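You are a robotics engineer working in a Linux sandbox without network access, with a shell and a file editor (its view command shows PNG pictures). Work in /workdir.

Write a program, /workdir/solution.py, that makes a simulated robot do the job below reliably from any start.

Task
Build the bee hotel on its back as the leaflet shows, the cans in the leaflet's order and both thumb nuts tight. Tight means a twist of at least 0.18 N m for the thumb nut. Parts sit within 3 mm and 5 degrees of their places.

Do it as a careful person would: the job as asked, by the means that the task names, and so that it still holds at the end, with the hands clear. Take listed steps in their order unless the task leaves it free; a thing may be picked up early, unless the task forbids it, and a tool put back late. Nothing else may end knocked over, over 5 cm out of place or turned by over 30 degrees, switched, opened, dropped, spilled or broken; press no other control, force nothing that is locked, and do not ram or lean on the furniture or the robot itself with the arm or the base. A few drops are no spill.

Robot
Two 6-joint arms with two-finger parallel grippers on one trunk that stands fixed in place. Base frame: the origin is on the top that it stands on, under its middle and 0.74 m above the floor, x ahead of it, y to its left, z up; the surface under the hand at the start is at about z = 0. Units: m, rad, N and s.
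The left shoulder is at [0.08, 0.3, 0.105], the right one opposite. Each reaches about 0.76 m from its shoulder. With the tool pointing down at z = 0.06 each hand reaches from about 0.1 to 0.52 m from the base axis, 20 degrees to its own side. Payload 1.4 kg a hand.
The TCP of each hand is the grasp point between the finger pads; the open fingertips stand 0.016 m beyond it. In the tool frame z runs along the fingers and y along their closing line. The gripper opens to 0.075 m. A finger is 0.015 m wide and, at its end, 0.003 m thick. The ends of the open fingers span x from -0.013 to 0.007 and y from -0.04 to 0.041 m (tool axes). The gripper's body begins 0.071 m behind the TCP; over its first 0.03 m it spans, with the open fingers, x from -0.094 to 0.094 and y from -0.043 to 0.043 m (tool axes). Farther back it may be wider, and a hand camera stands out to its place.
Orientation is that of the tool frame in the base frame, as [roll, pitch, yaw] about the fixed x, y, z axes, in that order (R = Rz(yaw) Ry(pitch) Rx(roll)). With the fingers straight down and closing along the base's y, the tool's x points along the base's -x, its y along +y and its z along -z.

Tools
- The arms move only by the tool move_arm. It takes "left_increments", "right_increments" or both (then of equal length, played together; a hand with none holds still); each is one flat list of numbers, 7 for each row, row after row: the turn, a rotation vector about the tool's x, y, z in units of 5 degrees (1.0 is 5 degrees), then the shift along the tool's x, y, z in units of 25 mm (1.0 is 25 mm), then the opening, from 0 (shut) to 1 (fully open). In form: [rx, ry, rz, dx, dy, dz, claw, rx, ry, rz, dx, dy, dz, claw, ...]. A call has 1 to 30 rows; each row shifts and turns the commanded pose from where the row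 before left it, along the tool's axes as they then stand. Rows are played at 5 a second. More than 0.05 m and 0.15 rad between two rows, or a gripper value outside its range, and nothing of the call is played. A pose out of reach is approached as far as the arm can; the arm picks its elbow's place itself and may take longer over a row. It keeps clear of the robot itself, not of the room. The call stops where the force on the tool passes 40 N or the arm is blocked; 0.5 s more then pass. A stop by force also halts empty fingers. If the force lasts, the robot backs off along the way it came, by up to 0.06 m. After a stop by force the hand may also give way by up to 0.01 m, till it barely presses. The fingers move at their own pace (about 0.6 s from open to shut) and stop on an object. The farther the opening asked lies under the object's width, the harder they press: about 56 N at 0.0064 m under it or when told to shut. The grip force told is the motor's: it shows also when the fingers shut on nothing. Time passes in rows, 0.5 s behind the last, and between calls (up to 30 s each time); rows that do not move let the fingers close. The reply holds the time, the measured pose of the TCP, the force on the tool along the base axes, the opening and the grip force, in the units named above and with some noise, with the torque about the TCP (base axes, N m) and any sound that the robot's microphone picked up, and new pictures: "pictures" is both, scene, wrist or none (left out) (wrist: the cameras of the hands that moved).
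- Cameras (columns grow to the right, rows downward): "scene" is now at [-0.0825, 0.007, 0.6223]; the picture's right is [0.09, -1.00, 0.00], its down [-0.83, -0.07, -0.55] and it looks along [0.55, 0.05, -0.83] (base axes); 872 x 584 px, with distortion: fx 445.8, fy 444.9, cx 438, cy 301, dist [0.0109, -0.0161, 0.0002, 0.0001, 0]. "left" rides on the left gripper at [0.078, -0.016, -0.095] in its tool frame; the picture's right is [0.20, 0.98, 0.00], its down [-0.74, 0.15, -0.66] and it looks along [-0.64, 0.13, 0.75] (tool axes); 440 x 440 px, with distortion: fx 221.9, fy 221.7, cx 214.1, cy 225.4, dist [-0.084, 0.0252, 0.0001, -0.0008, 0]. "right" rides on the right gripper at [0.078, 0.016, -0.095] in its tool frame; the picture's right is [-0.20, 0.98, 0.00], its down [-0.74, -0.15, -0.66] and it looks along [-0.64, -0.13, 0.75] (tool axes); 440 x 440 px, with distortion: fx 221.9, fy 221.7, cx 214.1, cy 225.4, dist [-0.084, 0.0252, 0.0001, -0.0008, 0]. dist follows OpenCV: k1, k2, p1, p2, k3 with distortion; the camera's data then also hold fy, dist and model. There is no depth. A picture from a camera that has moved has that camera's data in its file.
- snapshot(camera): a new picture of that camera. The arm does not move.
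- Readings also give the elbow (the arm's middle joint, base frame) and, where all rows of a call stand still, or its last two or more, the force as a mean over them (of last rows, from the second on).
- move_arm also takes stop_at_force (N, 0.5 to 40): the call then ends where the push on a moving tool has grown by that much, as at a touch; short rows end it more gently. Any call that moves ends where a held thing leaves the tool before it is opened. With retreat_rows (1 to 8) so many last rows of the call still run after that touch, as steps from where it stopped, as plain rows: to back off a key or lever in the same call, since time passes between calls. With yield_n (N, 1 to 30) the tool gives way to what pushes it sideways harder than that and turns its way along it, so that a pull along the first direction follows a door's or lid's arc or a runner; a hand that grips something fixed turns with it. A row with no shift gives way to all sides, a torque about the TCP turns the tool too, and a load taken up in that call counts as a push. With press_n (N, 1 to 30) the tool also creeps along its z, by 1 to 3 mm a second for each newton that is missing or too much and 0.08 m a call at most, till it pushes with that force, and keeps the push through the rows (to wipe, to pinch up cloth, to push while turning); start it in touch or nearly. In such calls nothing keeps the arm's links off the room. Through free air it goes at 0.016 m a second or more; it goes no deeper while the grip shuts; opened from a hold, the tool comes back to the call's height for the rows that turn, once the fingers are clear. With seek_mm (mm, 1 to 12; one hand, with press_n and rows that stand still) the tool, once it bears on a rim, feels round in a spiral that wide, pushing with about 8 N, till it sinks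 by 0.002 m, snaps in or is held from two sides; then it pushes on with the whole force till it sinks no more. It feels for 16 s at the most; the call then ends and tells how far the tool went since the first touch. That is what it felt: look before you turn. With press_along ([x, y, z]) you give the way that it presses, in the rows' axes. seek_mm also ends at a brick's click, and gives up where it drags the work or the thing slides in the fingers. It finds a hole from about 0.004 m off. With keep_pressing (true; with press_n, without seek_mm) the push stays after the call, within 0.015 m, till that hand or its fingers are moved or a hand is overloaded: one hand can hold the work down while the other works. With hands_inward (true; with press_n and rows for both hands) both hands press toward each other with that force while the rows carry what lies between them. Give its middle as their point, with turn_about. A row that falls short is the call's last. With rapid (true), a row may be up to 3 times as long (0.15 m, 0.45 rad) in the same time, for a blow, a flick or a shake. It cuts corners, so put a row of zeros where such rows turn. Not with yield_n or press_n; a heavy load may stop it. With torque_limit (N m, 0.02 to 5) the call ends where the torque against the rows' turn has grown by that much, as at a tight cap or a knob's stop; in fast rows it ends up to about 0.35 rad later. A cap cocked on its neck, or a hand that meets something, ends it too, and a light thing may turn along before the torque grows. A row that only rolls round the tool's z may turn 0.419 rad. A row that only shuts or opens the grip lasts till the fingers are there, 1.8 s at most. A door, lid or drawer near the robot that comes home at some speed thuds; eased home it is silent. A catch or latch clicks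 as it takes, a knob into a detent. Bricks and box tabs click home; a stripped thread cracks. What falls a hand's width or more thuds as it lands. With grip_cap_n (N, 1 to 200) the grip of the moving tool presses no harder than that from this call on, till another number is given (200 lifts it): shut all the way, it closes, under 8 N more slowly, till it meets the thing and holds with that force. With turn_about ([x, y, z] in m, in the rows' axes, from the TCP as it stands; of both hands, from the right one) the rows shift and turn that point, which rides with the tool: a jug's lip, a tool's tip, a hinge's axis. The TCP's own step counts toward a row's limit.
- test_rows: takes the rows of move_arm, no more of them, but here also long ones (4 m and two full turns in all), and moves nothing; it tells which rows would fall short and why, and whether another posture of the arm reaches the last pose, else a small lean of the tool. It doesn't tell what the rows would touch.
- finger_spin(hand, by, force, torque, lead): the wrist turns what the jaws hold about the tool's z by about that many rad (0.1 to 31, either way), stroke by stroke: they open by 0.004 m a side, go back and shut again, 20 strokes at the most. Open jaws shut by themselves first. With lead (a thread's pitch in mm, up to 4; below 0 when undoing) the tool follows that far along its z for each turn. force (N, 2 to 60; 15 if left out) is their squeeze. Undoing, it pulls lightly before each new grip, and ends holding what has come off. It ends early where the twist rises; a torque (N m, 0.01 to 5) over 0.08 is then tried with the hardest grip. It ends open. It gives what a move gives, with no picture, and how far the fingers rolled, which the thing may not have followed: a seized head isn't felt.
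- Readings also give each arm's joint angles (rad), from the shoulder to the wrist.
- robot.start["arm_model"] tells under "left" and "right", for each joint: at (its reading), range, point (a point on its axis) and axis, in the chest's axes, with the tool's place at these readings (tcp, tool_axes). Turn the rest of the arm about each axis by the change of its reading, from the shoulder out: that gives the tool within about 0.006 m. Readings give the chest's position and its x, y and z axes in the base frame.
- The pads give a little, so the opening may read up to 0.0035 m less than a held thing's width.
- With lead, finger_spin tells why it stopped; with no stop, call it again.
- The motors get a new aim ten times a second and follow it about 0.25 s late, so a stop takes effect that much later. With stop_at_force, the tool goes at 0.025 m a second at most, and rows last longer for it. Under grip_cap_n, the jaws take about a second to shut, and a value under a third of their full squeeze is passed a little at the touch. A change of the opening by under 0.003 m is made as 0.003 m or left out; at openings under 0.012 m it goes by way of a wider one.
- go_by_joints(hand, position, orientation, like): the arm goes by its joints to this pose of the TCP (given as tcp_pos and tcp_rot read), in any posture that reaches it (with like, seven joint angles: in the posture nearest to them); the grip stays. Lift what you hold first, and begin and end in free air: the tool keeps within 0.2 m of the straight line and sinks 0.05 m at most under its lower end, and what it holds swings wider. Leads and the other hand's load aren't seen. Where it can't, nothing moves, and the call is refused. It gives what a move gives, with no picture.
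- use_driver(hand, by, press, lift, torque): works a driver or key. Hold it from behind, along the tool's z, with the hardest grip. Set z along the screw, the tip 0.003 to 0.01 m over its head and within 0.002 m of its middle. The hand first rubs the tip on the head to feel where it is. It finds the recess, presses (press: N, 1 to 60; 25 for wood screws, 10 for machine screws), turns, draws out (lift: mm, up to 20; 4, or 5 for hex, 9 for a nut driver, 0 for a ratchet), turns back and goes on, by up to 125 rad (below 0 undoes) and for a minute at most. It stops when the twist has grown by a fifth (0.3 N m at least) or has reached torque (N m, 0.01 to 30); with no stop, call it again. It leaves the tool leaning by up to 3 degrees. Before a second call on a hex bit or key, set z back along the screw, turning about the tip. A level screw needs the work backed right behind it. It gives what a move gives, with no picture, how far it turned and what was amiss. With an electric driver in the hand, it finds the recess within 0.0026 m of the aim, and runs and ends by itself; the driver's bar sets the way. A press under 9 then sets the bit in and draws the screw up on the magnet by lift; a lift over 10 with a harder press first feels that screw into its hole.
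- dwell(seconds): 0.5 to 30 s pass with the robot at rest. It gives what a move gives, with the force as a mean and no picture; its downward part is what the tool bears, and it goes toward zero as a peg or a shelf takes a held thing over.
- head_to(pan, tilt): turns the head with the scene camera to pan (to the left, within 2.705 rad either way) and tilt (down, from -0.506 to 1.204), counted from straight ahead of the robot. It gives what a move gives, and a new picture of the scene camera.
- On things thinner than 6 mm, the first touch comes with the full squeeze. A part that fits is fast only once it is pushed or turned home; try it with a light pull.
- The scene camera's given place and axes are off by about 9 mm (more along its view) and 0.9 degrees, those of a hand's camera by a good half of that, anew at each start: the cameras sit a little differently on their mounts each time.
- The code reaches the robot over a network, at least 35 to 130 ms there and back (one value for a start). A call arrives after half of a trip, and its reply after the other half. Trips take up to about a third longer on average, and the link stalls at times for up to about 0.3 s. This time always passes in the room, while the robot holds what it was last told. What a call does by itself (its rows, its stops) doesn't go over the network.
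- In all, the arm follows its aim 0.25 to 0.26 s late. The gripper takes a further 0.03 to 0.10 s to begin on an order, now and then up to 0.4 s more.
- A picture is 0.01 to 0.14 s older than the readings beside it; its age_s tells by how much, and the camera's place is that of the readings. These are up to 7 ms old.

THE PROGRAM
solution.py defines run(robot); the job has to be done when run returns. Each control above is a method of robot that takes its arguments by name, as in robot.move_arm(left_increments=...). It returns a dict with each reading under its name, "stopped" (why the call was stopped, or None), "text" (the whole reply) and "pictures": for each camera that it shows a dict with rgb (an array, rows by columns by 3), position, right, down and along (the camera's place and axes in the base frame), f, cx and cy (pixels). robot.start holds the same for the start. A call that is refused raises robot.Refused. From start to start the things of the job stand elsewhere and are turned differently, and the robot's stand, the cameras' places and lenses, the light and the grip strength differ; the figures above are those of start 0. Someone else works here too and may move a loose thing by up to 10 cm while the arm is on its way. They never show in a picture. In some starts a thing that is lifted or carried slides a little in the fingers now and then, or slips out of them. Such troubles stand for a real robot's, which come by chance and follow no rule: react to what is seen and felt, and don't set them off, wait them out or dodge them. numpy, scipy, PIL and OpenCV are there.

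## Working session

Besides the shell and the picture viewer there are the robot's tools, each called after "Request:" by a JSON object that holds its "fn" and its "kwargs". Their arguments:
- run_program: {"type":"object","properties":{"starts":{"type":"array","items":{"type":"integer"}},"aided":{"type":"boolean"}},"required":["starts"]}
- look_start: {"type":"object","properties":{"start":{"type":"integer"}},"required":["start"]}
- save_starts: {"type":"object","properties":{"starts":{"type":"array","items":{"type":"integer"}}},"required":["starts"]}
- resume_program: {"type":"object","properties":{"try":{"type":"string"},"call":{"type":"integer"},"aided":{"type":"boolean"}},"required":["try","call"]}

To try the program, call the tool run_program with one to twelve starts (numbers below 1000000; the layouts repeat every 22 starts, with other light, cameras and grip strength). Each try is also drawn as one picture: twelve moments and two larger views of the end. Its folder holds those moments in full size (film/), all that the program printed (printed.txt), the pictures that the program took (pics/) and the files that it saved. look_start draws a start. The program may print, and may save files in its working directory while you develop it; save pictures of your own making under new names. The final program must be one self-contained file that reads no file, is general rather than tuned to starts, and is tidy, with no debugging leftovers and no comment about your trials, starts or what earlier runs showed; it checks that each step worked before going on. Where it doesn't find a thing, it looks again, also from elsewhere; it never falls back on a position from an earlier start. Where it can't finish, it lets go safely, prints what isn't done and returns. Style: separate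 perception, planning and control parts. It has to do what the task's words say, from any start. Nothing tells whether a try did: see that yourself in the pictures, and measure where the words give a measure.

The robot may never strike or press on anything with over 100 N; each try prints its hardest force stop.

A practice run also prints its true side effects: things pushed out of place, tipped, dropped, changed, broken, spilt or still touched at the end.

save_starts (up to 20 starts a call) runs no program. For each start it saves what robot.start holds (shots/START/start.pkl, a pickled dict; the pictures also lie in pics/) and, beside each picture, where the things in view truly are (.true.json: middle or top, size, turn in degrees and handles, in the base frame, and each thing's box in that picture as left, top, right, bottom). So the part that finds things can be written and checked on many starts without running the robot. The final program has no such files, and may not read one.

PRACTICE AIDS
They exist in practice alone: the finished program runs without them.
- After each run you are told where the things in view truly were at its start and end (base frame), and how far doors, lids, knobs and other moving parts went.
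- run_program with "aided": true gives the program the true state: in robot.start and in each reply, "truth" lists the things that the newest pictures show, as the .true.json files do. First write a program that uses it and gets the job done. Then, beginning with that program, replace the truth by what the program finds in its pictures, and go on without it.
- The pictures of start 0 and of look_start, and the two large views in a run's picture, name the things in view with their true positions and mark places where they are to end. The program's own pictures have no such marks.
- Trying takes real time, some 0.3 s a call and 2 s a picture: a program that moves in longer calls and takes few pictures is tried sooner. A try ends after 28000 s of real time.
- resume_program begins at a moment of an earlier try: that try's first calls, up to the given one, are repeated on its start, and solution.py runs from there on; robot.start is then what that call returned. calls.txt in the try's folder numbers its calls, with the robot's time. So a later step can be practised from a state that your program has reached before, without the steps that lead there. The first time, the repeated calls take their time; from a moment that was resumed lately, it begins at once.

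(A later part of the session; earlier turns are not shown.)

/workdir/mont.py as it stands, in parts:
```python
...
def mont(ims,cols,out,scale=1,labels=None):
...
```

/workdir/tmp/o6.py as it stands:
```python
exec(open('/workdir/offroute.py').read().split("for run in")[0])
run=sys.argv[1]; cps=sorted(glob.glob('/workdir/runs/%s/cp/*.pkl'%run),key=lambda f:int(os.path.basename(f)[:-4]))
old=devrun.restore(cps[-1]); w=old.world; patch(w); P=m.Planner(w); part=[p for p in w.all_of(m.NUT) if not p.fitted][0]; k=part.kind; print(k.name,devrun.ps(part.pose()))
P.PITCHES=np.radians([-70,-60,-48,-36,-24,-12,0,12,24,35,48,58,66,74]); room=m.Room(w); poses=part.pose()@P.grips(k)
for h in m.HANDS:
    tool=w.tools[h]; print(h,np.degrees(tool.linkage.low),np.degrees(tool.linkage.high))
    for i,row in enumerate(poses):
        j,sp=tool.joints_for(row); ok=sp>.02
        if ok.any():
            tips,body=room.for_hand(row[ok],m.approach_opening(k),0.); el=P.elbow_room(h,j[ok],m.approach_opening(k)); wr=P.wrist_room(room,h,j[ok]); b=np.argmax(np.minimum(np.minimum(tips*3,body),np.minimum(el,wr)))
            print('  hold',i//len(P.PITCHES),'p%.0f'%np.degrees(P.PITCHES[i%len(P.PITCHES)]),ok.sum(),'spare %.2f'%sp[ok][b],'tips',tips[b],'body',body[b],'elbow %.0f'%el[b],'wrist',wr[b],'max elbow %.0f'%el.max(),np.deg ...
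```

```bash
cd /workdir && python3 tmp/o6.py 034_start21; python3 tmp/o6.py 034_start12; cat offroute.py
```

```text
thumb nut (112.4 -359.2 -0.0 y-0.0 l0.0)
left [-148.    -88.     34.38  -88.      2.   -118.  ] [173. 118. 175.  88. 178. 118.]
  hold 0 p48 3 spare 0.20 tips -1 body -1 elbow -56 wrist 8 max elbow -56 [85. 61. 46. 24. 86. -3.]
  hold 0 p58 6 spare 0.56 tips -1 body -1 elbow -63 wrist -1 max elbow -63 [ 88.  54.  67.   2. 101.   8.]
  hold 0 p66 7 spare 0.04 tips -1 body -1 elbow -45 wrist 18 max elbow -45 [ 75.  71.  37.  23.  37. -34.]
  hold 0 p74 7 spare 0.31 tips -1 body -1 elbow -31 wrist 18 max elbow -31 [ 74.  67.  53.   0.  32. -25.]
right [-148.    -88.     34.38  -88.      2.   -118.  ] [173. 118. 175.  88. 178. 118.]
  hold 0 p-70 22 spare 0.10 tips -1 body -1 elbow 12 wrist -1 max elbow 16 [-14.  47. 123.  80. 103.  -5.]
  hold 0 p-60 22 spare 0.17 tips -1 body -1 elbow 6 wrist -1 max elbow 10 [-14.  37. 127.  76. 102.  -7.]
  hold 0 p-48 22 spare 0.21 tips 5 body -1 elbow 5 wrist 8 max elbow 5 [-35.  26. 128.  74.  94.  -3.]
  hold 0 p-36 23 spare 0.29 tips 2 body 12 elbow -7 wrist 18 max elbow -7 [-45.  14. 134.  69.  91.  -0.]
  hold 0 p-24 20 spare 0.39 tips 5 body -1 elbow -12 wrist 18 max elbow -12 [ -1. -10. 148.  63. 102. -29.]
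  hold 0 p-12 21 spare 0.41 tips 5 body -1 elbow -12 wrist 18 max elbow -12 [-16. -21. 150.  62.  96. -30.]
  hold 0 p0 19 spare 0.39 tips 5 body -1 elbow -16 wrist 18 max elbow -16 [-30. -33. 153.  61.  90. -30.]
  hold 0 p12 16 spare 0.34 tips 3 body -1 elbow -22 wrist 18 max elbow -22 [-44. -48. 156.  63.  85. -28.]
  hold 0 p24 13 spare 0.10 tips -1 body -1 elbow -28 wrist 18 max elbow -28 [ -67.  -39.  154.   75.   68. -114.]
  hold 0 p35 8 spare 0.10 tips -1 body -1 elbow -39 wrist 18 max elbow -39 [ -95.  -41.  156.   78.   58. -113.]
thumb nut on its side (369.4 -23.2 3.3 y-83.1 l31.5)
left [-148.    -88.     34.38  -88.      2.   -118.  ] [173. 118. 175.  88. 178. 118.]
  hold 0 p-36 1 spare 0.22 tips -1 body -1 elbow 117 wrist 18 max elbow 117 [ 52.  53.  51.  79.  95. -29.]
  hold 0 p-24 1 spare 0.55 tips -1 body -1 elbow 172 wrist 18 max elbow 172 [ 49.  40.  73.  60.  88. -32.]
  hold 0 p-12 1 spare 0.85 tips -1 body -1 elbow 198 wrist 18 max elbow 198 [ 47.  30.  89.  43.  81. -33.]
  hold 0 p0 1 spare 1.13 tips -1 body -1 elbow 209 wrist 18 max elbow 209 [ 44.  23. 104.  26.  74. -34.]
  hold 0 p12 1 spare 1.03 tips -1 body -1 elbow 209 wrist 18 max elbow 209 [ 40.  17. 116.  10.  65. -34.]
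  hold 0 p24 1 spare 0.83 tips -1 body -1 elbow 186 wrist 18 max elbow 186 [ 37.  15. 128.  -9.  56. -31.]
  hold 0 p35 1 spare 0.68 tips -1 body -1 elbow 156 wrist 18 max elbow 156 [ 33.  17. 136. -31.  48. -26.]
  hold 0 p48 1 spare 0.37 tips -1 body -1 elbow 122 wrist -1 max elbow 122 [ 30.  26. 144. -63.  41. -15.]
  hold 2 p-36 1 spare 0.23 tips -1 body -1 elbow 119 wrist 18 max elbow 119 [ 51.  53.  53.  78.  95. -29.]
  hold 2 p-24 1 spare 0.56 tips -1 body -1 elbow 173 wrist 18 max elbow 173 [ 49.  40.  74.  59.  88. -32.]
  hold 2 p-12 1 spare 0.85 tips -1 body -1 elbow 198 wrist 18 max elbow 198 [ 47.  30.  90.  42.  81. -34.]
  hold 2 p0 1 spare 1.14 tips -1 body -1 elbow 208 wrist 18 max elbow 208 [ 43.  22. 104.  26.  73. -34.]
  hold 2 p12 1 spare 1.02 tips -1 body -1 elbow 208 wrist 18 max elbow 208 [ 40.  17. 117.   9.  65. -34.]
  hold 2 p24 1 spare 0.82 tips -1 body -1 elbow 184 wrist 18 max elbow 184 [ 36.  15. 128. -10.  56. -31.]
  hold 2 p35 1 spare 0.67 tips -1 body -1 elbow 154 wrist 12 max elbow 154 [ 33.  17. 137. -31.  48. -26.]
  hold 2 p48 1 spare 0.36 tips -1 body -1 elbow 120 wrist -1 max elbow 120 [ 30.  26. 144. -64.  41. -15.]
  hold 4 p-36 1 spare 0.25 tips -1 body -1 elbow 122 wrist 18 max elbow 122 [ 51.  52.  54.  77.  95. -29.]
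  hold 4 p-24 1 spare 0.57 tips -1 body -1 elbow 175 wrist 18 max elbow 175 [ 49.  39.  75.  58.  88. -32.]
  hold 4 p-12 1 spare 0.86 tips -1 body -1 elbow 199 wrist 18 max elbow 199 [ 46.  29.  91.  42.  81. -34.]
  hold 4 p0 1 spare 1.15 tips -1 body -1 elbow 208 wrist 18 max elbow 208 [ 43.  22. 105.  26.  73. -35.]
  hold 4 p12 1 spare 1.01 tips -1 body -1 elbow 207 wrist 18 max elbow 207 [ 40.  17. 118.   9.  65. -34.]
  hold 4 p24 1 spare 0.81 tips -1 body -1 elbow 182 wrist 18 max elbow 182 [ 36.  15. 129. -10.  56. -31.]
  hold 4 p35 1 spare 0.66 tips -1 body -1 elbow 153 wrist 12 max elbow 153 [ 33.  17. 137. -31.  48. -26.]
  hold 4 p48 1 spare 0.36 tips -1 body -1 elbow 119 wrist -1 max elbow 119 [ 30.  26. 144. -64.  40. -16.]
right [-148.    -88.     34.38  -88.      2.   -118.  ] [173. 118. 175.  88. 178. 118.]
  hold 0 p-70 1 spare 0.19 tips -1 body 5 elbow 209 wrist 18 max elbow 209 [ 22.  26. 114.  27.  53. 107.]
  hold 0 p-60 1 spare 0.16 tips -1 body 2 elbow 210 wrist 18 max elbow 210 [ 26.  25. 110.  34.  63. 109.]
  hold 0 p-48 1 spare 0.10 tips -1 body -1 elbow 213 wrist 18 max elbow 213 [ 30.  25. 104.  43.  75. 112.]
  hold 0 p-36 1 spare 0.03 tips -1 body -1 elbow 214 wrist 18 max elbow 214 [ 35.  27.  97.  52.  87. 116.]
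  hold 1 p12 1 spare 0.05 tips -1 body -1 elbow 123 wrist 18 max elbow 123 [ 52.  56.  53.  83. 105. -45.]
  hold 1 p24 1 spare 0.29 tips -1 body -1 elbow 164 wrist 18 max elbow 164 [ 49.  45.  68.  70.  97. -49.]
  hold 1 p35 1 spare 0.47 tips -1 body -1 elbow 190 wrist 18 max elbow 190 [ 46.  37.  79.  60.  88. -53.]
  hold 1 p48 1 spare 0.66 tips -1 body -1 elbow 201 wrist 18 max elbow 201 [ 42.  30.  91.  49.  77. -56.]
  hold 1 p58 1 spare 0.80 tips -1 body -1 elbow 211 wrist 18 max elbow 211 [ 38.  26.  98.  41.  68. -59.]
  hold 1 p66 1 spare 0.91 tips -1 body -1 elbow 216 wrist 18 max elbow 216 [ 34.  23. 103.  35.  60. -60.]
  hold 1 p74 1 spare 0.84 tips -1 body -1 elbow 221 wrist 18 max elbow 221 [ 31.  22. 108.  28.  52. -61.]
  hold 2 p-70 1 spare 0.18 tips -1 body 3 elbow 209 wrist 18 max elbow 209 [ 23.  27. 114.  26.  53. 107.]
  hold 2 p-60 1 spare 0.15 tips -1 body -1 elbow 211 wrist 18 max elbow 211 [ 26.  25. 110.  33.  63. 109.]
  hold 2 p-48 1 spare 0.09 tips -1 body -1 elbow 213 wrist 18 max elbow 213 [ 31.  25. 104.  42.  75. 113.]
  hold 2 p-36 1 spare 0.02 tips -1 body -1 elbow 214 wrist 18 max elbow 214 [ 36.  27.  96.  52.  87. 117.]
  hold 3 p12 1 spare 0.05 tips -1 body -1 elbow 122 wrist 12 max elbow 122 [ 53.  56.  52.  83. 105. -44.]
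  hold 3 p24 1 spare 0.29 tips -1 body -1 elbow 163 wrist 18 max elbow 163 [ 50.  45.  68.  70.  97. -49.]
  hold 3 p35 1 spare 0.47 tips -1 body -1 elbow 190 wrist 18 max elbow 190 [ 46.  37.  79.  59.  88. -53.]
  hold 3 p48 1 spare 0.67 tips -1 body -1 elbow 201 wrist 18 max elbow 201 [ 42.  30.  90.  48.  77. -56.]
  hold 3 p58 1 spare 0.81 tips -1 body -1 elbow 211 wrist 18 max elbow 211 [ 38.  26.  98.  40.  68. -58.]
  hold 3 p66 1 spare 0.92 tips -1 body -1 elbow 217 wrist 18 max elbow 217 [ 35.  24. 103.  34.  60. -60.]
  hold 3 p74 1 spare 0.84 tips -1 body -1 elbow 221 wrist 18 max elbow 221 [ 32.  22. 108.  28.  52. -61.]
  hold 4 p-70 1 spare 0.17 tips -1 body 1 elbow 209 wrist 18 max elbow 209 [ 23.  27. 114.  25.  53. 108.]
  hold 4 p-60 1 spare 0.14 tips -1 body -1 elbow 211 wrist 18 max elbow 211 [ 27.  25. 110.  33.  63. 110.]
  hold 4 p-48 1 spare 0.09 tips -1 body -1 elbow 213 wrist 18 max elbow 213 [ 31.  25. 104.  42.  75. 113.]
  hold 5 p12 1 spare 0.04 tips -1 body -1 elbow 121 wrist 12 max elbow 121 [ 53.  57.  51.  84. 105. -44.]
  hold 5 p24 1 spare 0.29 tips -1 body -1 elbow 163 wrist 18 max elbow 163 [ 50.  46.  67.  70.  97. -49.]
  hold 5 p35 1 spare 0.47 tips -1 body -1 elbow 190 wrist 18 max elbow 190 [ 47.  38.  79.  59.  89. -52.]
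  hold 5 p48 1 spare 0.67 tips -1 body -1 elbow 201 wrist 18 max elbow 201 [ 42.  30.  90.  48.  77. -56.]
  hold 5 p58 1 spare 0.81 tips -1 body -1 elbow 211 wrist 18 max elbow 211 [ 38.  26.  98.  40.  68. -58.]
  hold 5 p66 1 spare 0.92 tips -1 body -1 elbow 217 wrist 18 max elbow 217 [ 35.  24. 103.  34.  60. -60.]
  hold 5 p74 1 spare 0.84 tips -1 body -1 elbow 221 wrist 18 max elbow 221 [ 32.  23. 108.  27.  52. -61.]
"offline: plan the whole job with routes from the first checkpoint of runs"
import sys,glob,os,time; sys.path.insert(0,'/workdir'); os.chdir('/workdir/tmp')
import devrun; from devrun import np
m=devrun.load(); R=[]
m.note=lambda what,*a: R.append(a) if what=='route' else None
def patch(w):
    for k,v in dict(lost=[],mirages=[]).items(): w.__dict__.setdefault(k,v)
    for t in w.things:
        for k,v in dict(has_fallen=False,propped=False).items(): t.__dict__.setdefault(k,v)
    for h,t in w.tools.items(): t.__dict__.setdefault('gap',0.0); w.links[h]=m.arm_solids(t.linkage)
def put(tool,j): tool.reading=j-tool.error(j); tool.known=None
for run in sys.argv[1:]:
    cps=sorted(glob.glob('/workdir/runs/%s/cp/*.pkl'%run),key=lambda f:int(os.path.basename(f)[:-4]))
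    old=devrun.restore(cps[0]); w=old.world; patch(w); job=object.__new__(m.Job); job.world=w; job.planner=P=m.Planner(w); job.colours=old.colours
    if w.missing(): print(run,'missing'); continue
    out=[]; t0=time.time(); job.lay_out_steps(); worst=0
    def go(h,j,tag):
        global worst
        t=time.time(); tool=w.tools[h]
        if j is None: out.append(tag+':UNREACH'); return
        try:
            P.route(m.Room(w),h,j); c=R[-1]
            if c[1]>1800: out.append('%s:%.0f/%d'%(tag,c[1],c[2]))
        except m.Setback: out.append(tag+':NOWAY')
        worst=max(worst,time.time()-t); put(tool,j)
    def to(h,pose,tag): go(h,P.reachable(h,pose,P.lowest_point(h)),tag)
    for kind,seats in job.steps:
        for _ in range(20):
            op=[x for x in seats if not x.part]
            if not op: break
            try: mv=P.next_move([p for p in w.all_of(kind) if not p.fitted],op)
            except m.Setback: out.append(kind.name+':FAIL'); break
            if mv.cost>6.5: out.append('%s cost %.0f'%(kind.name,mv.cost))
            h,part=mv.hand,mv.part; tool=w.tools[h]; o=m.other_hand(h)
            if np.abs(P.parked(o)-w.tools[o].joints()).max()>.1: go(o,P.parked(o),'park')
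            tool.opening=m.approach_opening(kind); to(h,m.shifted(part.pose()@mv.grip,(kind.depth+25)*m.UP),'pick '+kind.name)
            sunk=m.Room(w,[part]).headroom(kind,part.pose(),1); pose=part.pose()@mv.grip
            part.parent,part.local,tool.held,tool.gap,tool.opening=tool,m.inverse(mv.grip),part,kind.width,kind.width
            put(tool,P.reachable(h,m.shifted(pose,(sunk+14)*m.UP),P.lowest_point(h)))
            room=m.Room(w); tw,c=P.turn_at(room,h,mv.seat); clear=max(room.headroom(kind,mv.seat.pose(),6),mv.seat.depth)
            if c==np.inf: out.append(kind.name+':noturn')
            seatpose=mv.seat.pose()@tw@mv.grip; to(h,m.shifted(seatpose,(clear+16)*m.UP),'place '+kind.name)
            part.parent,part.local,tool.held,tool.opening=mv.seat.owner,mv.seat.local@tw,None,m.release_opening(kind.width)
            put(tool,P.reachable(h,m.shifted(seatpose,(kind.depth+18)*m.UP),P.lowest_point(h)))
            if mv.seat.owner: mv.seat.part=part; part.fitted=True
    print(run,' | '.join(out),'worst %.1f t%.0f'%(worst,time.time()-t0),flush=True)
```

```bash
cd /workdir && cat lg.py; cat devrun.py; cat build.py
```

```text
"python3 lg.py run [from to [regex]] [-v|-s]: compact log"
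import sys,re
run=sys.argv[1]; a=[x for x in sys.argv[2:] if not x.startswith('-')]; lo,hi=(int(a[0]),int(a[1])) if a else (0,1e9); pat=a[2] if len(a)>2 else None
out=[]
for l in open(f'/workdir/runs/{run}/log.txt'):
    try: n=int(l.split()[0])
    except: continue
    if not lo<=n<=hi: continue
    t=l[12:].strip()
    if '-s' in sys.argv:
        if re.match('plan |trace|cans|adopt|SETBACK|blocked|down|placed|survey|refused|call|nut',t):
            t=re.sub(r'\s+',' ',t).replace('[ ','[')
            if t.startswith('plan') : out.append('\n%d '%n+t[5:].replace(' direct',''))
            elif t.startswith('adopt') and n<60: pass
            elif t.startswith('blocked'): out.append('B'+'/'.join('%.1f'%float(x) for x in t.split()[1:]))
            elif t.startswith('down'): out.append('D%.1f'%float(t.split()[-1]))
            elif t.startswith('placed'):
                s=re.findall(r'True|False|None',t); v=[float(x) for x in t[t.rindex('[')+1:-1].split()]
                out.append(''.join(x[0] for x in s)+('' if max(map(abs,v))<2.5 else str([round(x,1) for x in v]).replace(',','')))
            elif t.startswith('call'):
                if 'out of reach' in t: out.append('OOR')
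                elif "'stopped'" in t: out.append('STOP(%s)'%t[t.index("'stopped'")+11:][:70])
                elif 'sound' in t or 'heard' in t: out.append(t[:160])
            elif t.startswith('refused'): out.append('ref')
            elif t.startswith('nut stroke'): out.append('%.1f/%02.0f'%(float(t.split()[2]),100*float(t.split()[3])))
            elif t.startswith('nut torque'): out.append('%02.0f'%(100*float(t.split()[2])))
            elif t.startswith('nut sweep'): out.append('\n%d '%n+t[4:])
            else: out.append(t[:200].replace('nut ','') if t.startswith('nut') else t[:200])
    elif '-v' in sys.argv or not re.match('see |mv |sightings|fingers|checkpoint|route',t) or (pat and re.search(pat,t)): out.append('\n%d %s'%(n,re.sub(r'\s+',' ',t)[:170]))
o=' '.join(out)
if '-q' in sys.argv: o='\n'.join(x for x in o.split('\n') if not re.fullmatch(r'\d+ [a-z ]+ [\d\.]+ D-?[0-2]\.\d T+ ?',x))
print(o)
"""Development harness: runs src/ with logging."""
import glob,os,sys,time,pickle,traceback
import numpy as np, cv2
cv2.setNumThreads(1)
np.set_printoptions(precision=2,suppress=True,linewidth=220)
G={}
class Log:
    def __init__(s): s.f=None; s.calls=0; s.clock=0; s.t0=time.time(); s.view=None; s.im=None; s.n=0; s.world=None; s.tag=''; s.record=[]
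    def w(s,*a):
        if s.f is None: s.f=open('log.txt','a')
        print('%4d %6.1f'%(s.calls,s.clock),*a,file=s.f,flush=True)
    def canvas(s,view):
        if view is not s.view:
            s.flush(); s.view=view; s.n+=1; s.name='ov/%03d_%s%s.jpg'%(s.calls,s.tag,view.camera); s.s=2 if view.camera!='scene' else 1.5
            s.im=cv2.resize((255*(view.rgb[:,:,::-1]/255.)**.75).astype(np.uint8),None,fx=s.s,fy=s.s,interpolation=cv2.INTER_CUBIC)
            if os.path.exists(s.name): s.im=cv2.imread(s.name)
        return s.im
    def flush(s):
        if s.im is not None: os.makedirs('ov',exist_ok=True); cv2.imwrite(s.name,s.im,[1,88]); s.im=None; s.view=None
    def dots(s,view,shape,pose,col,bl=()):
        im=s.canvas(view); o=G['Outline'](view,shape,pose,list(bl))
        for p in view.project(G['apply'](pose,o.points)): cv2.circle(im,tuple(np.round(((p+.5)*s.s-.5)*16).astype(int).tolist()),12,col,-1,cv2.LINE_AA,4)
L=Log()
def tw(t): return '[%s | %s]'%(' '.join('%.2f'%x for x in np.degrees(t[:3])),' '.join('%.1f'%x for x in t[3:]))
def ps(P): return '(%.1f %.1f %.1f y%.1f l%.1f)'%(*P[:3,3],np.degrees(G['yaw_of'](P)),np.degrees(G['lean_of'](P)))
def note(what,*a):
    if isinstance(what,G['Thing']):
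        view,fit,exp=a[:3]
        if fit is None: return L.w('   see',what.kind.name,None,*a[3:])
        L.w('   see',view.camera,what.kind.name,'%.2f s%.0f n%d'%(fit.score,fit.surprise,fit.count),tw(G['twist_between'](exp,fit.pose)),*a[3:])
        L.dots(view,what.kind.shape,fit.pose,(0,255,0) if fit.score>=.85*what.kind.least[1] else (0,0,255),L.world.blockers(view.camera,[what]))
    elif what=='fingers':
        view,fit=a; L.w('   fingers',view.camera,fit and '%.2f s%.0f'%(fit.score,fit.surprise))
        if fit: L.dots(view,G['finger_shape'](view.camera,L.world.tools[view.camera].opening),fit.pose,(255,255,0))
    elif what=='sightings':
        if a[2]: L.w('   sightings',a[0].camera,a[1].name,' '.join('%.2f/%.2f@%d,%d'%(x.colour,x.fit.score,*x.pose[:2,3]) for x in sorted(a[2],key=lambda x:-x.merit)[:3]))
    elif what=='trace':
        L.w('  trace',len(a[0]),*['%s %.2f/%.2f %s'%(x.kind.name.split()[-1],x.colour,x.fit.score,ps(x.pose)) for x in a[1][:3]])
        os.makedirs('tr',exist_ok=True); save((L.world,[(s.view.camera,{'rgb':s.view.rgb,**{k:v for k,v in s.view.__dict__.items() if k in('size','focal','centre','lens','read_pose','table_tint')}},s.to_camera,s.blockers) for s in a[0]]),'tr/%d.pkl'%L.calls)
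        for i,s in enumerate(a[0] if a[1] else []):
            L.tag='t%d'%i; L.dots(s.view,a[1][0].kind.shape,s.to_camera@a[1][0].pose,(255,0,255),s.blockers); L.flush()
        L.tag=''
    elif what=='adopt':
        L.w('  adopt',a[1].kind.name,ps(a[1].pose()),'merit %.2f'%a[2].merit); L.dots(a[0],a[1].kind.shape,a[2].fit.pose,(255,0,255))
    elif what=='call':
        name,args,r=a; L.calls+=1; L.clock=r.get('clock',L.clock); L.flush()
        L.record.append((name,args,{k:v for k,v in r.items() if k not in('pictures','text')}))
        if name not in('snapshot',):
            h=args.get('hand') or ('left' if 'left_increments' in args else 'right' if 'right_increments' in args else None)
            short={k:(len(v)//7 if 'increments' in k else v) for k,v in args.items()}
            odd={k:v for k,v in r.items() if not any(x in k for x in('tcp_','contact_force','_torque','gripper_','joint angles','elbow','mean force','chest','head pan','joints allow','pictures','text','clock','truth')) and v is not None}
            if odd or name not in('move_arm','go_by_joints') or (len(short)>1 and name=='move_arm'): L.w('  call',name,short,odd,*([r[h+'_contact_force'],r[h+'_torque'],r[h+'_gripper_width']] if h and h+'_torque' in r else []))
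        L.last=r
    elif what=='follow':
        arm=a[0]; L.w('     mv',arm.hand[0],'d',np.degrees(a[1]),'err',np.degrees(a[2]),'bias',np.degrees(arm.bias),'F',L.last.get(arm.hand+'_contact_force'))
    elif what=='settle': L.w('    settle %.2f %.2f'%a[1:])
    elif what=='order': L.w('  order',a[1])
    elif what=='world': L.world=a[0]
    elif what=='checkpoint': checkpoint(*a)
    else: L.w(what,*[ps(x) if isinstance(x,np.ndarray) and x.shape==(4,4) else ('%.2f'%x if isinstance(x,float) else np.array(x) if isinstance(x,tuple) else x) for x in a])
def kinds(m): return {k.name:k for k in [*m.ON_THE_TABLE,m.DIVIDER,m.CANE,*[k for f in getattr(m,"FALLEN",{}).values() for k in f]]}
def save(obj,name,robot=None):
    m=sys.modules['devsrc']
    class P(pickle.Pickler):
        def persistent_id(s,o):
            if isinstance(o,m.Kind): return o.name
            if robot is not None and o is robot: return 'robot'
            if isinstance(o,m.View): return 'view'
    P(open(name,'wb')).dump(obj)
def restore(name,robot=None):
    m=sys.modules['devsrc']; K=kinds(m)
    class U(pickle.Unpickler):
        def persistent_load(s,i): return robot if i=='robot' else K.get(i)
    return U(open(name,'rb')).load()
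def checkpoint(job):
    os.makedirs('cp',exist_ok=True); save(job,'cp/%d.pkl'%L.calls,job.link.robot); L.w('checkpoint')
def resume(robot,run,call):
    job=restore('/workdir/runs/%s/cp/%d.pkl'%(run,call),robot); L.world=job.world; L.calls=call; return job
def load(path=None):
    G['note']=note; G['__name__']='devsrc'
    import types; m=types.ModuleType('devsrc'); sys.modules['devsrc']=m
    src=''.join(open(f).read() for f in sorted(glob.glob('/workdir/src/*.py')))
    if path: src=open(path).read()
    open('all.py','w').write(src); m.note=note
    exec(compile(src,os.path.abspath('all.py'),'exec'),m.__dict__); G.update(m.__dict__); return m
def finish():
    L.flush(); pickle.dump(L.record,open('record.pkl','wb')); print('calls',L.calls,'clock',L.clock,'real %.0f'%(time.time()-L.t0),'cpu %.0f'%time.process_time())
def droppy(m,chance,seed=0,most=99):
    "lets go of parts during their carry, to practise the recovery; chance: kind name -> probability"
    rng=np.random.default_rng(seed); arrive,follow=m.Placing.arrive,m.Arm.follow; st={'armed':False,'n':0}
    def arr(s):
        st['armed']=bool(s.seat.owner) and st['n']<most and rng.random()<chance.get(s.kind.name,0)*(0.15 if s.part.has_fallen else 1)
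        try: arrive(s)
        finally: st['armed']=False
    def fol(s,path):
        if not(st['armed'] and s.tool.held and len(path)>3): return follow(s,path)
        st['armed']=False; st['n']+=1; k=int(rng.integers(1,min(len(path)-1,14))); poses=s.tool.linkage.forward(s.commands_for(np.array(path[:k+2]))[0]); rows=[]
        for i,pose in enumerate(poses):
            parts=m.math.ceil(max(1e-9,*np.linalg.norm(m.twist_between(s.command,pose).reshape(2,3),axis=1)/(0.14,45)))
            for left in range(parts,0,-1):
                step=m.twist_between(s.command,pose)/left; s.command=m.twisted(s.command,step)
                rows+=[*(step[:3]/(5*m.DEG)),*(step[3:]/25),0 if i<k else min(1,(s.tool.held.kind.width+8)/75)]
        r=s.link.call('move_arm',**{s.hand+'_increments':[float(x) for x in rows[:210]]})[0]; s.command=m.read_pose(r,s.hand) if r['stopped'] or len(rows)>210 else s.command
        L.w('SETBACK dropped on purpose',s.tool.held.kind.name,ps(s.tool.held.pose())); s.link.call('dwell',seconds=1.0)
        return s.set_fingers(0)
    m.Placing.arrive,m.Arm.follow=arr,fol
"python3 build.py final|dev : writes solution.py"
import sys,glob,re
src=''.join(open(f).read() for f in sorted(glob.glob('/workdir/src/*.py')))
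if sys.argv[1]=='final':
    out=''.join(l for l in src.splitlines(True) if not l.rstrip().endswith('#dev'))
    assert 'note(' not in out
else:
    out='''import sys; sys.path.insert(0,'/workdir')
import devrun, traceback
def run(robot):
    m=devrun.load()
    try: m.run(robot)
    except Exception: print(traceback.format_exc(-3,False)[-700:])
    devrun.finish()
'''
open('/workdir/solution.py','w').write(out); print(len(out.splitlines()),'lines')
```

```bash
cd /workdir && for s in 8 17 4; do echo "== $s"; python3 lg.py 034_start$s -s -q | cut -c1-700; done
```

```text
== 8
survey ['blue', 'yellow', 'red'] [] 
385 red can left 4.40 D-0.5 TT cans 3.86 0.84 1.82 
421 blue can left 11.64 D-1.0 TT cans 1.09 3.35 1.52 
457 yellow can left 16.37 D-1.7 TT cans 1.46 1.50 1.34 
575 roof left 1.90 B-0.6/0.5 D-0.3 TT 
612 thumb nut left 0.38 on 3.43 1.94 B1.5/1.5 on 1.04 0.76 pull 0.87 1.04 TTT 
648 thumb nut left 0.07 on 2.76 1.94 pull 2.58 6.80 B7.5/7.5 on -1.76 0.38 pull -3.20 7.40 B2.3/2.3 on -1.31 0.32 pull -1.36 6.60 B3.3/3.3 on -1.09 0.32 pull -0.97 6.41 B3.5/3.5 on -1.97 0.22 pull -1.38 6.44 B3.1/3.1 on -1.42 0.31 pull -1.21 6.80 B3.7/3.7 on -1.10 0.52 pull -1.27 6.32 B3.1/3.1 SETBACK the thumb nut does not go in on -0.65 0.19 pull -0.85 6.43 B3.7/3.7 on -1.03 0.25 pull -0.90 6.59 B3.8/3.8 on -0.63 0.46 pull -0.70 6.64 B4.0/4.0 on -0.83 0.33 pull -0.49 6.67 B4.3/4.3 on -0.38 0.55 pull -0.40 6.61 B4.3/4.3 on -0.81 0.31 pull -0.60 6.34 B3.8/3.8 on -0.36 0.32 pull -0.50 6.41 B4.0/4.0 SETBACK the thumb nut does not go in D0.5 T 
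809 thumb nut left 1.15 on -1.82 0.79 pull -2.10 0.59 TTT 
835 sweep left 0.00 180.00 6.4/05 4.7/05 4.1/05 3.6/04 3.1/06 2.6/02 2.1/07 1.6/05 1.1/05 0.6/05 0.1/01 0.0/08 0.0/11 38 32 41 51 done True 0.96 
942 sweep left 0.00 180.00 5.5/05 5.3/07 5.0/10 4.8/06 4.3/06 3.9/02 3.5/01 3.0/05 2.5/05 2.0/04 1.5/04 1.0/11 0.5/08 25 23 16 27 36 40 41 45 done True 1.26
== 17
survey ['blue', 'yellow', 'red'] [] 
27 divider left 1.77 B-2.5/-1.4 D-0.7 TT 
65 divider left 1.42 B-28.0/-27.3 B-8.2/-2.0 B-7.4/-2.5 B-7.6/-1.1 B-8.8/-2.6 B-9.3/-2.2 B-9.9/-1.0 SETBACK the divider does not go in D1.8 TT 
226 cane right 1.94 B-0.2/-0.2 D0.1 TTT 
494 yellow can left 4.30 STOP('stopped in row 9 (left hand): the held thing left the tool; the comma) SETBACK the yellow can has slipped out adopt yellow can on its side (285.7 456.6 0.0 y0.8 l0.0) merit 0.69 trace 3 side 0.93/0.86 (286.6 460.5 -2.0 y0.6 l5.4) side 0.93/0.86 (286.6 460.5 -2.0 y0.6 l5.3) side 0.93/0.86 (286.5 460.7 -1.9 y0.6 l6.0) 
521 yellow can on its side left 11.70 relay STOP('stopped in row 8 (left hand): the held thing left the tool; the comma) SETBACK the yellow can on its side has slipped out adopt yellow can on its side (276.2 410.1 0.0 y63.6 l0.0) merit 0.35 trace 3 side 0.83/0.59 (278.0 411.4 -6.8 y63.3 l1.9) side 0.83/0.58 (278.4 410.9 -7.0 y63.3 l1.9) side 0.83/0.57 (275.2 412.2 -6.5 y63.3 l7.3) 
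547 yellow can on its side left 14.60 relay D-0.4 T 
572 yellow can on its side left 8.49 D-1.5 T[0.0 -0.0 -0.1 5.1 0.9 -0.0] 
630 red can left 4.98 D0.8 TT cans 1.14 1.70 1.93 
779 thumb nut right 4.07 on -0.11 1.04 pull 0.53 0.15 TTT 
807 thumb nut left 0.23 on 0.24 0.45 pull 1.31 -0.16 TTT 
833 sweep left 12.00 135.00 6.1/07 6.0/-0 5.7/05 5.3/02 5.0/05 4.6/08 4.2/05 3.9/03 3.5/03 3.2/04 2.8/02 2.4/04 2.0/07 1.6/04 1.3/05 0.9/08 0.6/03 35 43 29 49 done True 0.96 
975 sweep left 24.00 120.00 6.1/05 5.9/06 5.6/11 5.3/03 5.0/02 4.7/05 4.4/-2 4.1/-0 3.7/01 3.4/01 3.1/06 2.7/12 2.4/04 2.1/00 1.8/09 1.5/09 1.1/11 0.8/16 0.5/08 29 37 40 55 done True 1.00
== 4
survey ['blue', 'yellow', 'red'] [] 
24 divider left 2.55 SETBACK the stand has moved 
30 divider left 2.56 B-3.5/-1.9 D1.0 TT 
96 block left 1.01 STOP('stopped in row 7 (left hand): the held thing left the tool; the comma) SETBACK the block has slipped out adopt block (349.9 373.1 0.0 y166.2 l0.0) merit 0.45 trace 5 block 0.70/0.79 (350.3 373.7 -0.1 y166.2 l0.3) block 0.70/0.79 (350.3 373.7 -0.1 y166.2 l0.3) block 0.61/0.53 (340.0 332.7 0.2 y166.1 l0.4) 
220 cane right 1.78 B0.8/0.8 D1.0 TTT[-0.5 0.8 0.2 1.2 -0.2 2.6] 
341 cane left 0.86 D0.2 TFT 
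368 cane left 1.36 D3.6 TTT[-0.3 1.1 0.0 0.5 0.5 5.0] TTT[0.7 1.1 -0.0 0.5 0.1 3.8] 
463 red can left 4.96 D-1.4 TT cans 0.49 2.10 1.45 
498 yellow can right 14.04 D0.1 TT cans 2.34 1.47 1.76 
542 blue can left 7.61 D0.7 TT cans 2.17 0.48 1.41 
581 blue can left 6.59 D0.4 TT[0.3 -0.4 0.1 2.7 2.5 0.1] cans 2.65 0.65 1.95 
618 blue can left 6.59 D-0.1 TT cans 1.21 0.45 2.79 
655 red can left 7.75 D-0.8 TT cans 1.20 0.52 1.53 
692 cork left 2.63 B0.9/0.9 D0.5 TT 
754 log right 5.10 relay D-0.2 T 
775 log left 2.10 STOP('stopped in row 5 (left hand): the held thing left the tool; the comma) SETBACK the log has slipped out adopt log on its side (211.1 -149.0 0.0 y104.3 l0.0) merit 0.28 trace 5 side 0.78/0.79 (212.0 -149.2 -0.1 y-75.5 l1.7) side 0.77/0.79 (211.2 -149.3 -0.0 y-75.5 l0.3) side 0.77/0.71 (211.1 -148.6 -0.2 y104.9 l0.7) 
814 log on its side right 5.28 D-1.2 T[-0.0 -0.0 -0.1 6.3 -0.4 -0.0] 
870 roof right 4.70 relay D-0.2 T 
929 thumb nut left 5.22 SETBACK the fingers do not get down beside the thumb nut 
940 thumb nut right 5.48 on 0.51 0.19 pull 0.71 0.36 TTT 
973 thumb nut left 0.10 on 0.15 0.27 pull 0.76 -0.16 TTT 
998 sweep left 12.00 150.00 6.0/-2 5.9/08 5.5/05 5.2/-1 4.8/06 4.4/03 4.0/-2 3.5/05 3.1/05 2.7/01 2.3/-2 1.9/07 1.5/-2 1.1/02 0.6/04 0.4/12 25 30 34 40 37 39 49 done True 1.11 
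1136 sweep left 18.00 120.00 6.2/04 5.8/03 5.5/08 5.2/06 4.9/04 4.6/01 4.2/08 3.9/00 3.6/04 3.3/04 3.0/06 2.7/09 2.4/-1 2.0/08 1.7/00 1.4/12 1.1/04 0.7/13 STOP('stopped in row 17 (left hand): the held thing left the tool; the comm) SETBACK the left hand was stopped: stopped in row 17 (left hand): the held thing left the tool; the commanded pose is now the measured one 
1281 sweep left 18.00 90.00 0.5/08 0.3/12 26 27 25 35 39 41 40 49 done True 0.96
```

```bash
cd /workdir && python3 lg.py 034_start21 -s -q | cut -c1-500 | tail -12; ls runs/034_start21/ runs/034_start21/cp | head -60
```

```text
survey ['blue', 'yellow', 'red'] ['thumb nut'] 
472 red can left 7.85 relay D-0.4 T 
493 red can right 4.83 D0.5 TT cans 1.05 1.72 0.73 
582 log right 2.10 STOP('stopped in row 6 (right hand): the held thing left the tool; the comm) SETBACK the log has slipped out adopt log on its side (224.0 -509.2 0.0 y-24.8 l0.0) merit 0.35 trace 3 side 0.75/0.83 (223.4 -507.7 0.7 y-28.0 l0.4) side 0.48/0.48 (218.9 -491.7 16.7 y-61.0 l38.3) side 0.71/0.42 (215.0 -488.0 19.3 y-57.6 l36.7) 
755 thumb nut right 1.96 on 2.34 0.76 pull 1.35 0.04 TTT SETBACK a thumb nut is not to be found adopt thumb nut (112.4 -359.2 0.0 y-0.0 l0.0) merit 0.08 SETBACK no hand can bring the thumb nut to its place SETBACK no hand can bring the thumb nut to its place SETBACK no hand can bring the thumb nut to its place SETBACK no hand can bring the thumb nut to its place SETBACK no hand can bring the thumb nut to its place SETBACK no hand can bring the thumb nut to its place SETBACK no hand can bring the
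runs/034_start21/:
all.py
calls.txt
cp
film
film.png
log.txt
ov
pics
printed.txt
record.pkl
solution.py
tr

runs/034_start21/cp:
120.pkl
154.pkl
188.pkl
217.pkl
244.pkl
271.pkl
298.pkl
325.pkl
350.pkl
377.pkl
403.pkl
433.pkl
471.pkl
492.pkl
529.pkl
554.pkl
581.pkl
595.pkl
700.pkl
727.pkl
754.pkl
780.pkl
855.pkl
89.pkl
930.pkl
931.pkl
932.pkl
933.pkl
934.pkl
935.pkl
936.pkl
937.pkl
938.pkl
939.pkl
```

```bash
cd /workdir && python3 lg.py 034_start8 648 700 -v | cut -c1-150 | grep -v "mv \|can\|cane\|rack\|stand\|leaflet" | head -90; ls runs/034_start8/ov | awk -F_ '$1>=648 && $1<=720' | tr '\n' ' '
```

```text
648 see scene frame 0.60 s2 n164 [0.01 0.02 0.04 | 0.1 -0.2 -0.0] 
648 see scene frame 0.62 s0 n165 [-0.00 0.00 0.21 | 0.7 -0.4 -0.0] loose 1 
648 see scene thumb nut 0.76 s0 n49 [-0.00 0.00 -0.00 | 0.0 0.0 0.0] 
648 plan thumb nut left 0.07 direct 
649 route left 339.41 3 14 
651 see left frame 0.54 s2 n89 [-0.13 0.01 0.06 | 0.2 -0.9 0.5] 
651 see left frame 0.56 s0 n90 [-0.19 0.01 0.41 | -0.1 -1.9 0.4] loose 1 
651 see left thumb nut 0.73 s6 n49 [0.04 -0.04 0.02 | 0.7 0.2 0.0] 
651 pick thumb nut left [True] (162.5 191.5 0.4 y0.0 l0.0) pitch 0.00 
652 settle 0.32 -0.26 
653 see left frame 0.53 s0 n78 [0.02 -0.02 0.01 | 0.1 0.1 -0.2] 
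653 see left frame 0.54 s0 n83 [-0.09 -0.10 0.28 | 1.3 0.9 0.1] loose 1 
653 see left thumb nut 0.77 s0 n49 [-0.00 -0.00 0.02 | 0.1 -0.1 -0.1] 
653 pick thumb nut left [True] (162.5 191.5 0.4 y0.0 l0.0) pitch 0.00 
655 settle 0.63 -0.10 
656 call move_arm {'left_increments': 2, 'grip_cap_n': 200} {} [-0.5, -0.1, 2.9] [0.03, -0.06, 0.04] 0.0246 
656 width 24.60 
658 see left frame 0.59 s1 n69 [-0.02 -0.07 0.03 | 0.4 -0.3 -0.3] 
658 see left frame 0.59 s1 n70 [-0.21 -0.07 0.21 | 1.0 -0.1 0.6] loose 1 
658 see left thumb nut 0.75 s3 n32 [0.01 1.22 0.02 | 0.7 0.1 0.1] 
658 held [True] (-1.2 -0.0 19.2 y180.0 l178.9) 
658 place thumb nut (272.1 377.1 75.0 y176.6 l0.1) clear 1.90 
658 route left 607.52 2 34 
660 see left frame 0.31 s0 n84 [0.03 -0.01 0.02 | -0.0 0.1 -0.1] 
660 see left frame 0.55 s1 n67 [-0.18 -0.01 0.13 | -1.7 1.5 -0.9] loose 1 
660 see left frame 0.55 s1 n68 [-0.25 -0.01 0.14 | -1.7 1.4 -0.9] loose 3 
660 see left roof 0.64 s10 n71 [0.05 -0.05 -0.12 | 0.6 -0.6 0.8] 
660 see left thumb nut 0.89 s3 n32 [0.02 -0.32 -0.00 | -0.3 0.2 -0.1] 
661 settle 0.11 -0.71 
662 see left frame 0.56 s5 n75 [-0.09 -0.05 0.15 | 0.3 -1.0 -0.3] 
662 see left frame 0.56 s0 n75 [-0.11 -0.08 0.29 | 0.3 -1.1 -0.4] loose 1 
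662 see left frame 0.56 s0 n75 [-0.10 -0.09 0.29 | 0.3 -1.1 -0.4] loose 3 
662 see left roof 0.61 s13 n92 [0.00 -0.02 0.08 | 0.6 -0.4 0.5] 
662 see left thumb nut 0.85 s1 n32 [0.03 -0.25 -0.00 | -0.1 0.1 -0.1] 
663 settle 0.74 -0.12 
664 settle 0.82 -0.22 
665 settle 0.23 0.17 
666 nut on 2.76 1.94 
668 nut pull 2.58 6.80 
668 blocked 7.48 7.48 
670 see scene frame 0.61 s2 n192 [-0.00 0.01 -0.05 | 0.4 -0.3 -0.0] 
670 see scene frame 0.61 s0 n191 [-0.01 0.00 -0.09 | 0.7 -0.5 -0.0] loose 1 
671 see left frame 0.50 s1 n118 [-0.06 0.05 0.03 | -0.1 -0.4 0.4] 
671 see left frame 0.52 s0 n118 [0.06 0.10 0.18 | 1.4 -0.5 0.5] loose 1 
671 see left frame 0.53 s1 n116 [0.24 -0.25 -0.19 | 0.3 -0.5 0.4] loose 3 
671 see left roof 0.37 s1 n110 [0.00 0.02 -0.08 | 0.0 -0.2 -0.1] 
671 see left roof 0.60 s7 n106 [-1.30 3.10 -0.08 | 0.5 -0.5 3.1] loose 1 
671 see left thumb nut 0.79 s0 n32 [-0.01 -0.08 -0.00 | -0.2 0.1 0.0] 
672 settle 0.14 0.35 
675 nut on -1.76 0.38 
677 nut pull -3.20 7.40 
677 blocked 2.30 2.30 
679 see scene frame 0.57 s3 n189 [0.02 0.03 0.03 | 0.3 -0.3 -0.0] 
679 see scene frame 0.63 s0 n183 [-0.01 -0.00 0.29 | 1.6 -0.6 -0.0] loose 1 
680 see left frame 0.52 s1 n106 [-0.08 -0.08 0.08 | 0.5 -0.6 -0.2] 
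680 see left frame 0.56 s1 n107 [0.14 -0.23 -0.02 | 1.1 -1.1 0.5] loose 1 
680 see left frame 0.55 s1 n104 [0.19 -0.25 0.02 | 1.0 -1.0 0.3] loose 3 
680 see left roof 0.51 s4 n107 [0.03 -0.63 -0.09 | 1.5 0.6 0.4] 
680 see left thumb nut 0.59 s0 n32 [-0.01 0.59 -0.00 | -0.0 -0.0 -0.1] 
681 settle 1.39 0.90 
682 settle 0.22 -0.58 
685 nut on -1.31 0.32 
687 nut pull -1.36 6.60 
687 blocked 3.34 3.34 
689 see scene frame 0.59 s2 n193 [0.01 0.03 0.04 | 0.2 -0.2 -0.0] 
689 see scene frame 0.62 s0 n190 [-0.02 -0.00 0.26 | 1.5 -0.3 -0.0] loose 1 
690 see left frame 0.53 s0 n107 [-0.03 -0.04 -0.01 | 0.3 -0.0 0.0] 
690 see left frame 0.54 s0 n106 [-0.02 -0.05 -0.04 | 0.5 -0.2 0.2] loose 1 
690 see left frame 0.55 s1 n106 [0.22 -0.15 -0.19 | 0.9 -0.5 0.6] loose 3 
690 see left roof 0.54 s1 n108 [0.12 -0.42 -0.05 | 0.2 -0.0 -0.2] 
690 see left thumb nut 0.56 s0 n32 [-0.00 0.29 -0.00 | 0.0 -0.0 -0.1] 
691 settle 0.52 -0.08 
694 nut on -1.09 0.32 
696 nut pull -0.97 6.41 
696 blocked 3.55 3.55 
698 see scene frame 0.60 s2 n193 [0.00 0.02 0.03 | 0.2 -0.1 -0.0] 
698 see scene frame 0.62 s0 n192 [-0.01 -0.00 0.28 | 1.4 -0.2 -0.0] loose 1 
699 see left frame 0.49 s1 n107 [0.06 0.02 -0.02 | 0.1 0.5 0.2] 
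699 see left frame 0.53 s0 n108 [-0.06 0.11 0.32 | 1.7 0.4 0.3] loose 1 
699 see left frame 0.54 s0 n107 [-0.09 0.18 0.33 | 1.6 0.4 0.3] loose 3 
699 see left roof 0.52 s1 n108 [0.03 -0.27 -0.02 | 0.1 -0.0 -0.1] 
699 see left thumb nut 0.56 s0 n32 [0.01 -0.15 -0.00 | 0.1 -0.0 -0.0] 
700 settle 0.32 -0.41
648_scene.jpg 651_left.jpg 653_left.jpg 658_left.jpg 660_left.jpg 662_left.jpg 670_scene.jpg 671_left.jpg 679_scene.jpg 680_left.jpg 689_scene.jpg 690_left.jpg 698_scene.jpg 699_left.jpg 707_scene.jpg 708_left.jpg 718_scene.jpg 719_left.jpg 
```

```bash
cd /workdir && cat mont.py | head -20; python3 mont.py tmp/a.png 2 0.8 runs/034_start8/ov/{660,662,671,680}_left.jpg
```

```text
import sys,cv2,numpy as np
def mont(ims,cols,out,scale=1,labels=None):
    r=[]
    for i,im in enumerate(ims):
        if isinstance(im,str):
            lab=im.split('/')[-1][:-4]; im=cv2.imread(im)
        else: lab=labels[i] if labels else str(i)
        if scale!=1: im=cv2.resize(im,None,fx=scale,fy=scale,interpolation=cv2.INTER_CUBIC if scale>1 else cv2.INTER_AREA)
        im=im.copy(); cv2.putText(im,lab,(4,16),0,0.55,(255,0,255),1,cv2.LINE_AA); r.append(im)
    h=max(i.shape[0] for i in r);w=max(i.shape[1] for i in r)
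    r=[cv2.copyMakeBorder(i,0,h-i.shape[0],0,w-i.shape[1],0) for i in r]
    while len(r)%cols: r.append(r[0]*0)
    cv2.imwrite(out,np.vstack([np.hstack(r[i:i+cols]) for i in range(0,len(r),cols)]))
if __name__=='__main__': mont(sys.argv[4:],int(sys.argv[2]),sys.argv[1],float(sys.argv[3]))
```

View /workdir/tmp/a.png

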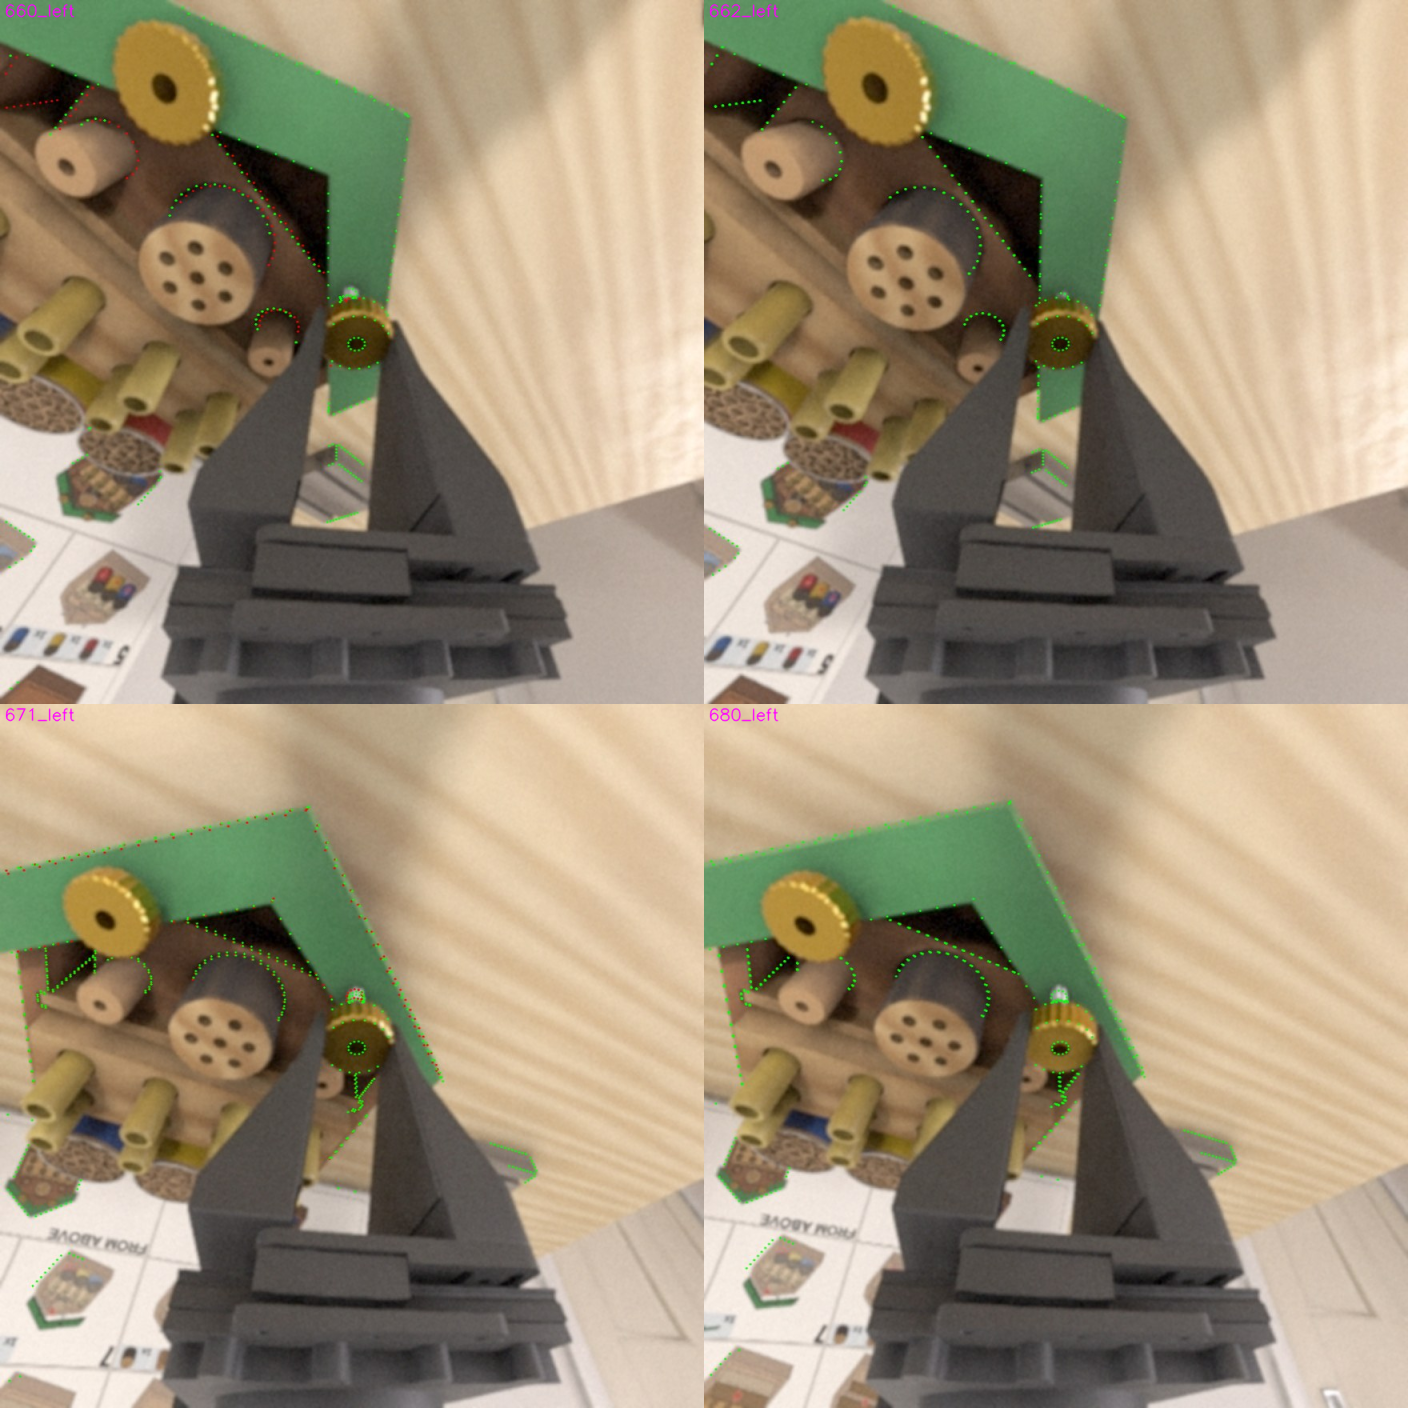

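```bash
cd /workdir && python3 - <<'E'
import cv2,mont
ims=[cv2.imread('runs/034_start8/ov/%s_left.jpg'%n)[340:500,370:530] for n in (658,662,671,680,690,699,708,719)]
mont.mont(ims,4,'tmp/a.png',2.2,['658','662','671','680','690','699','708','719'])
E
```

```text
(no output)
```

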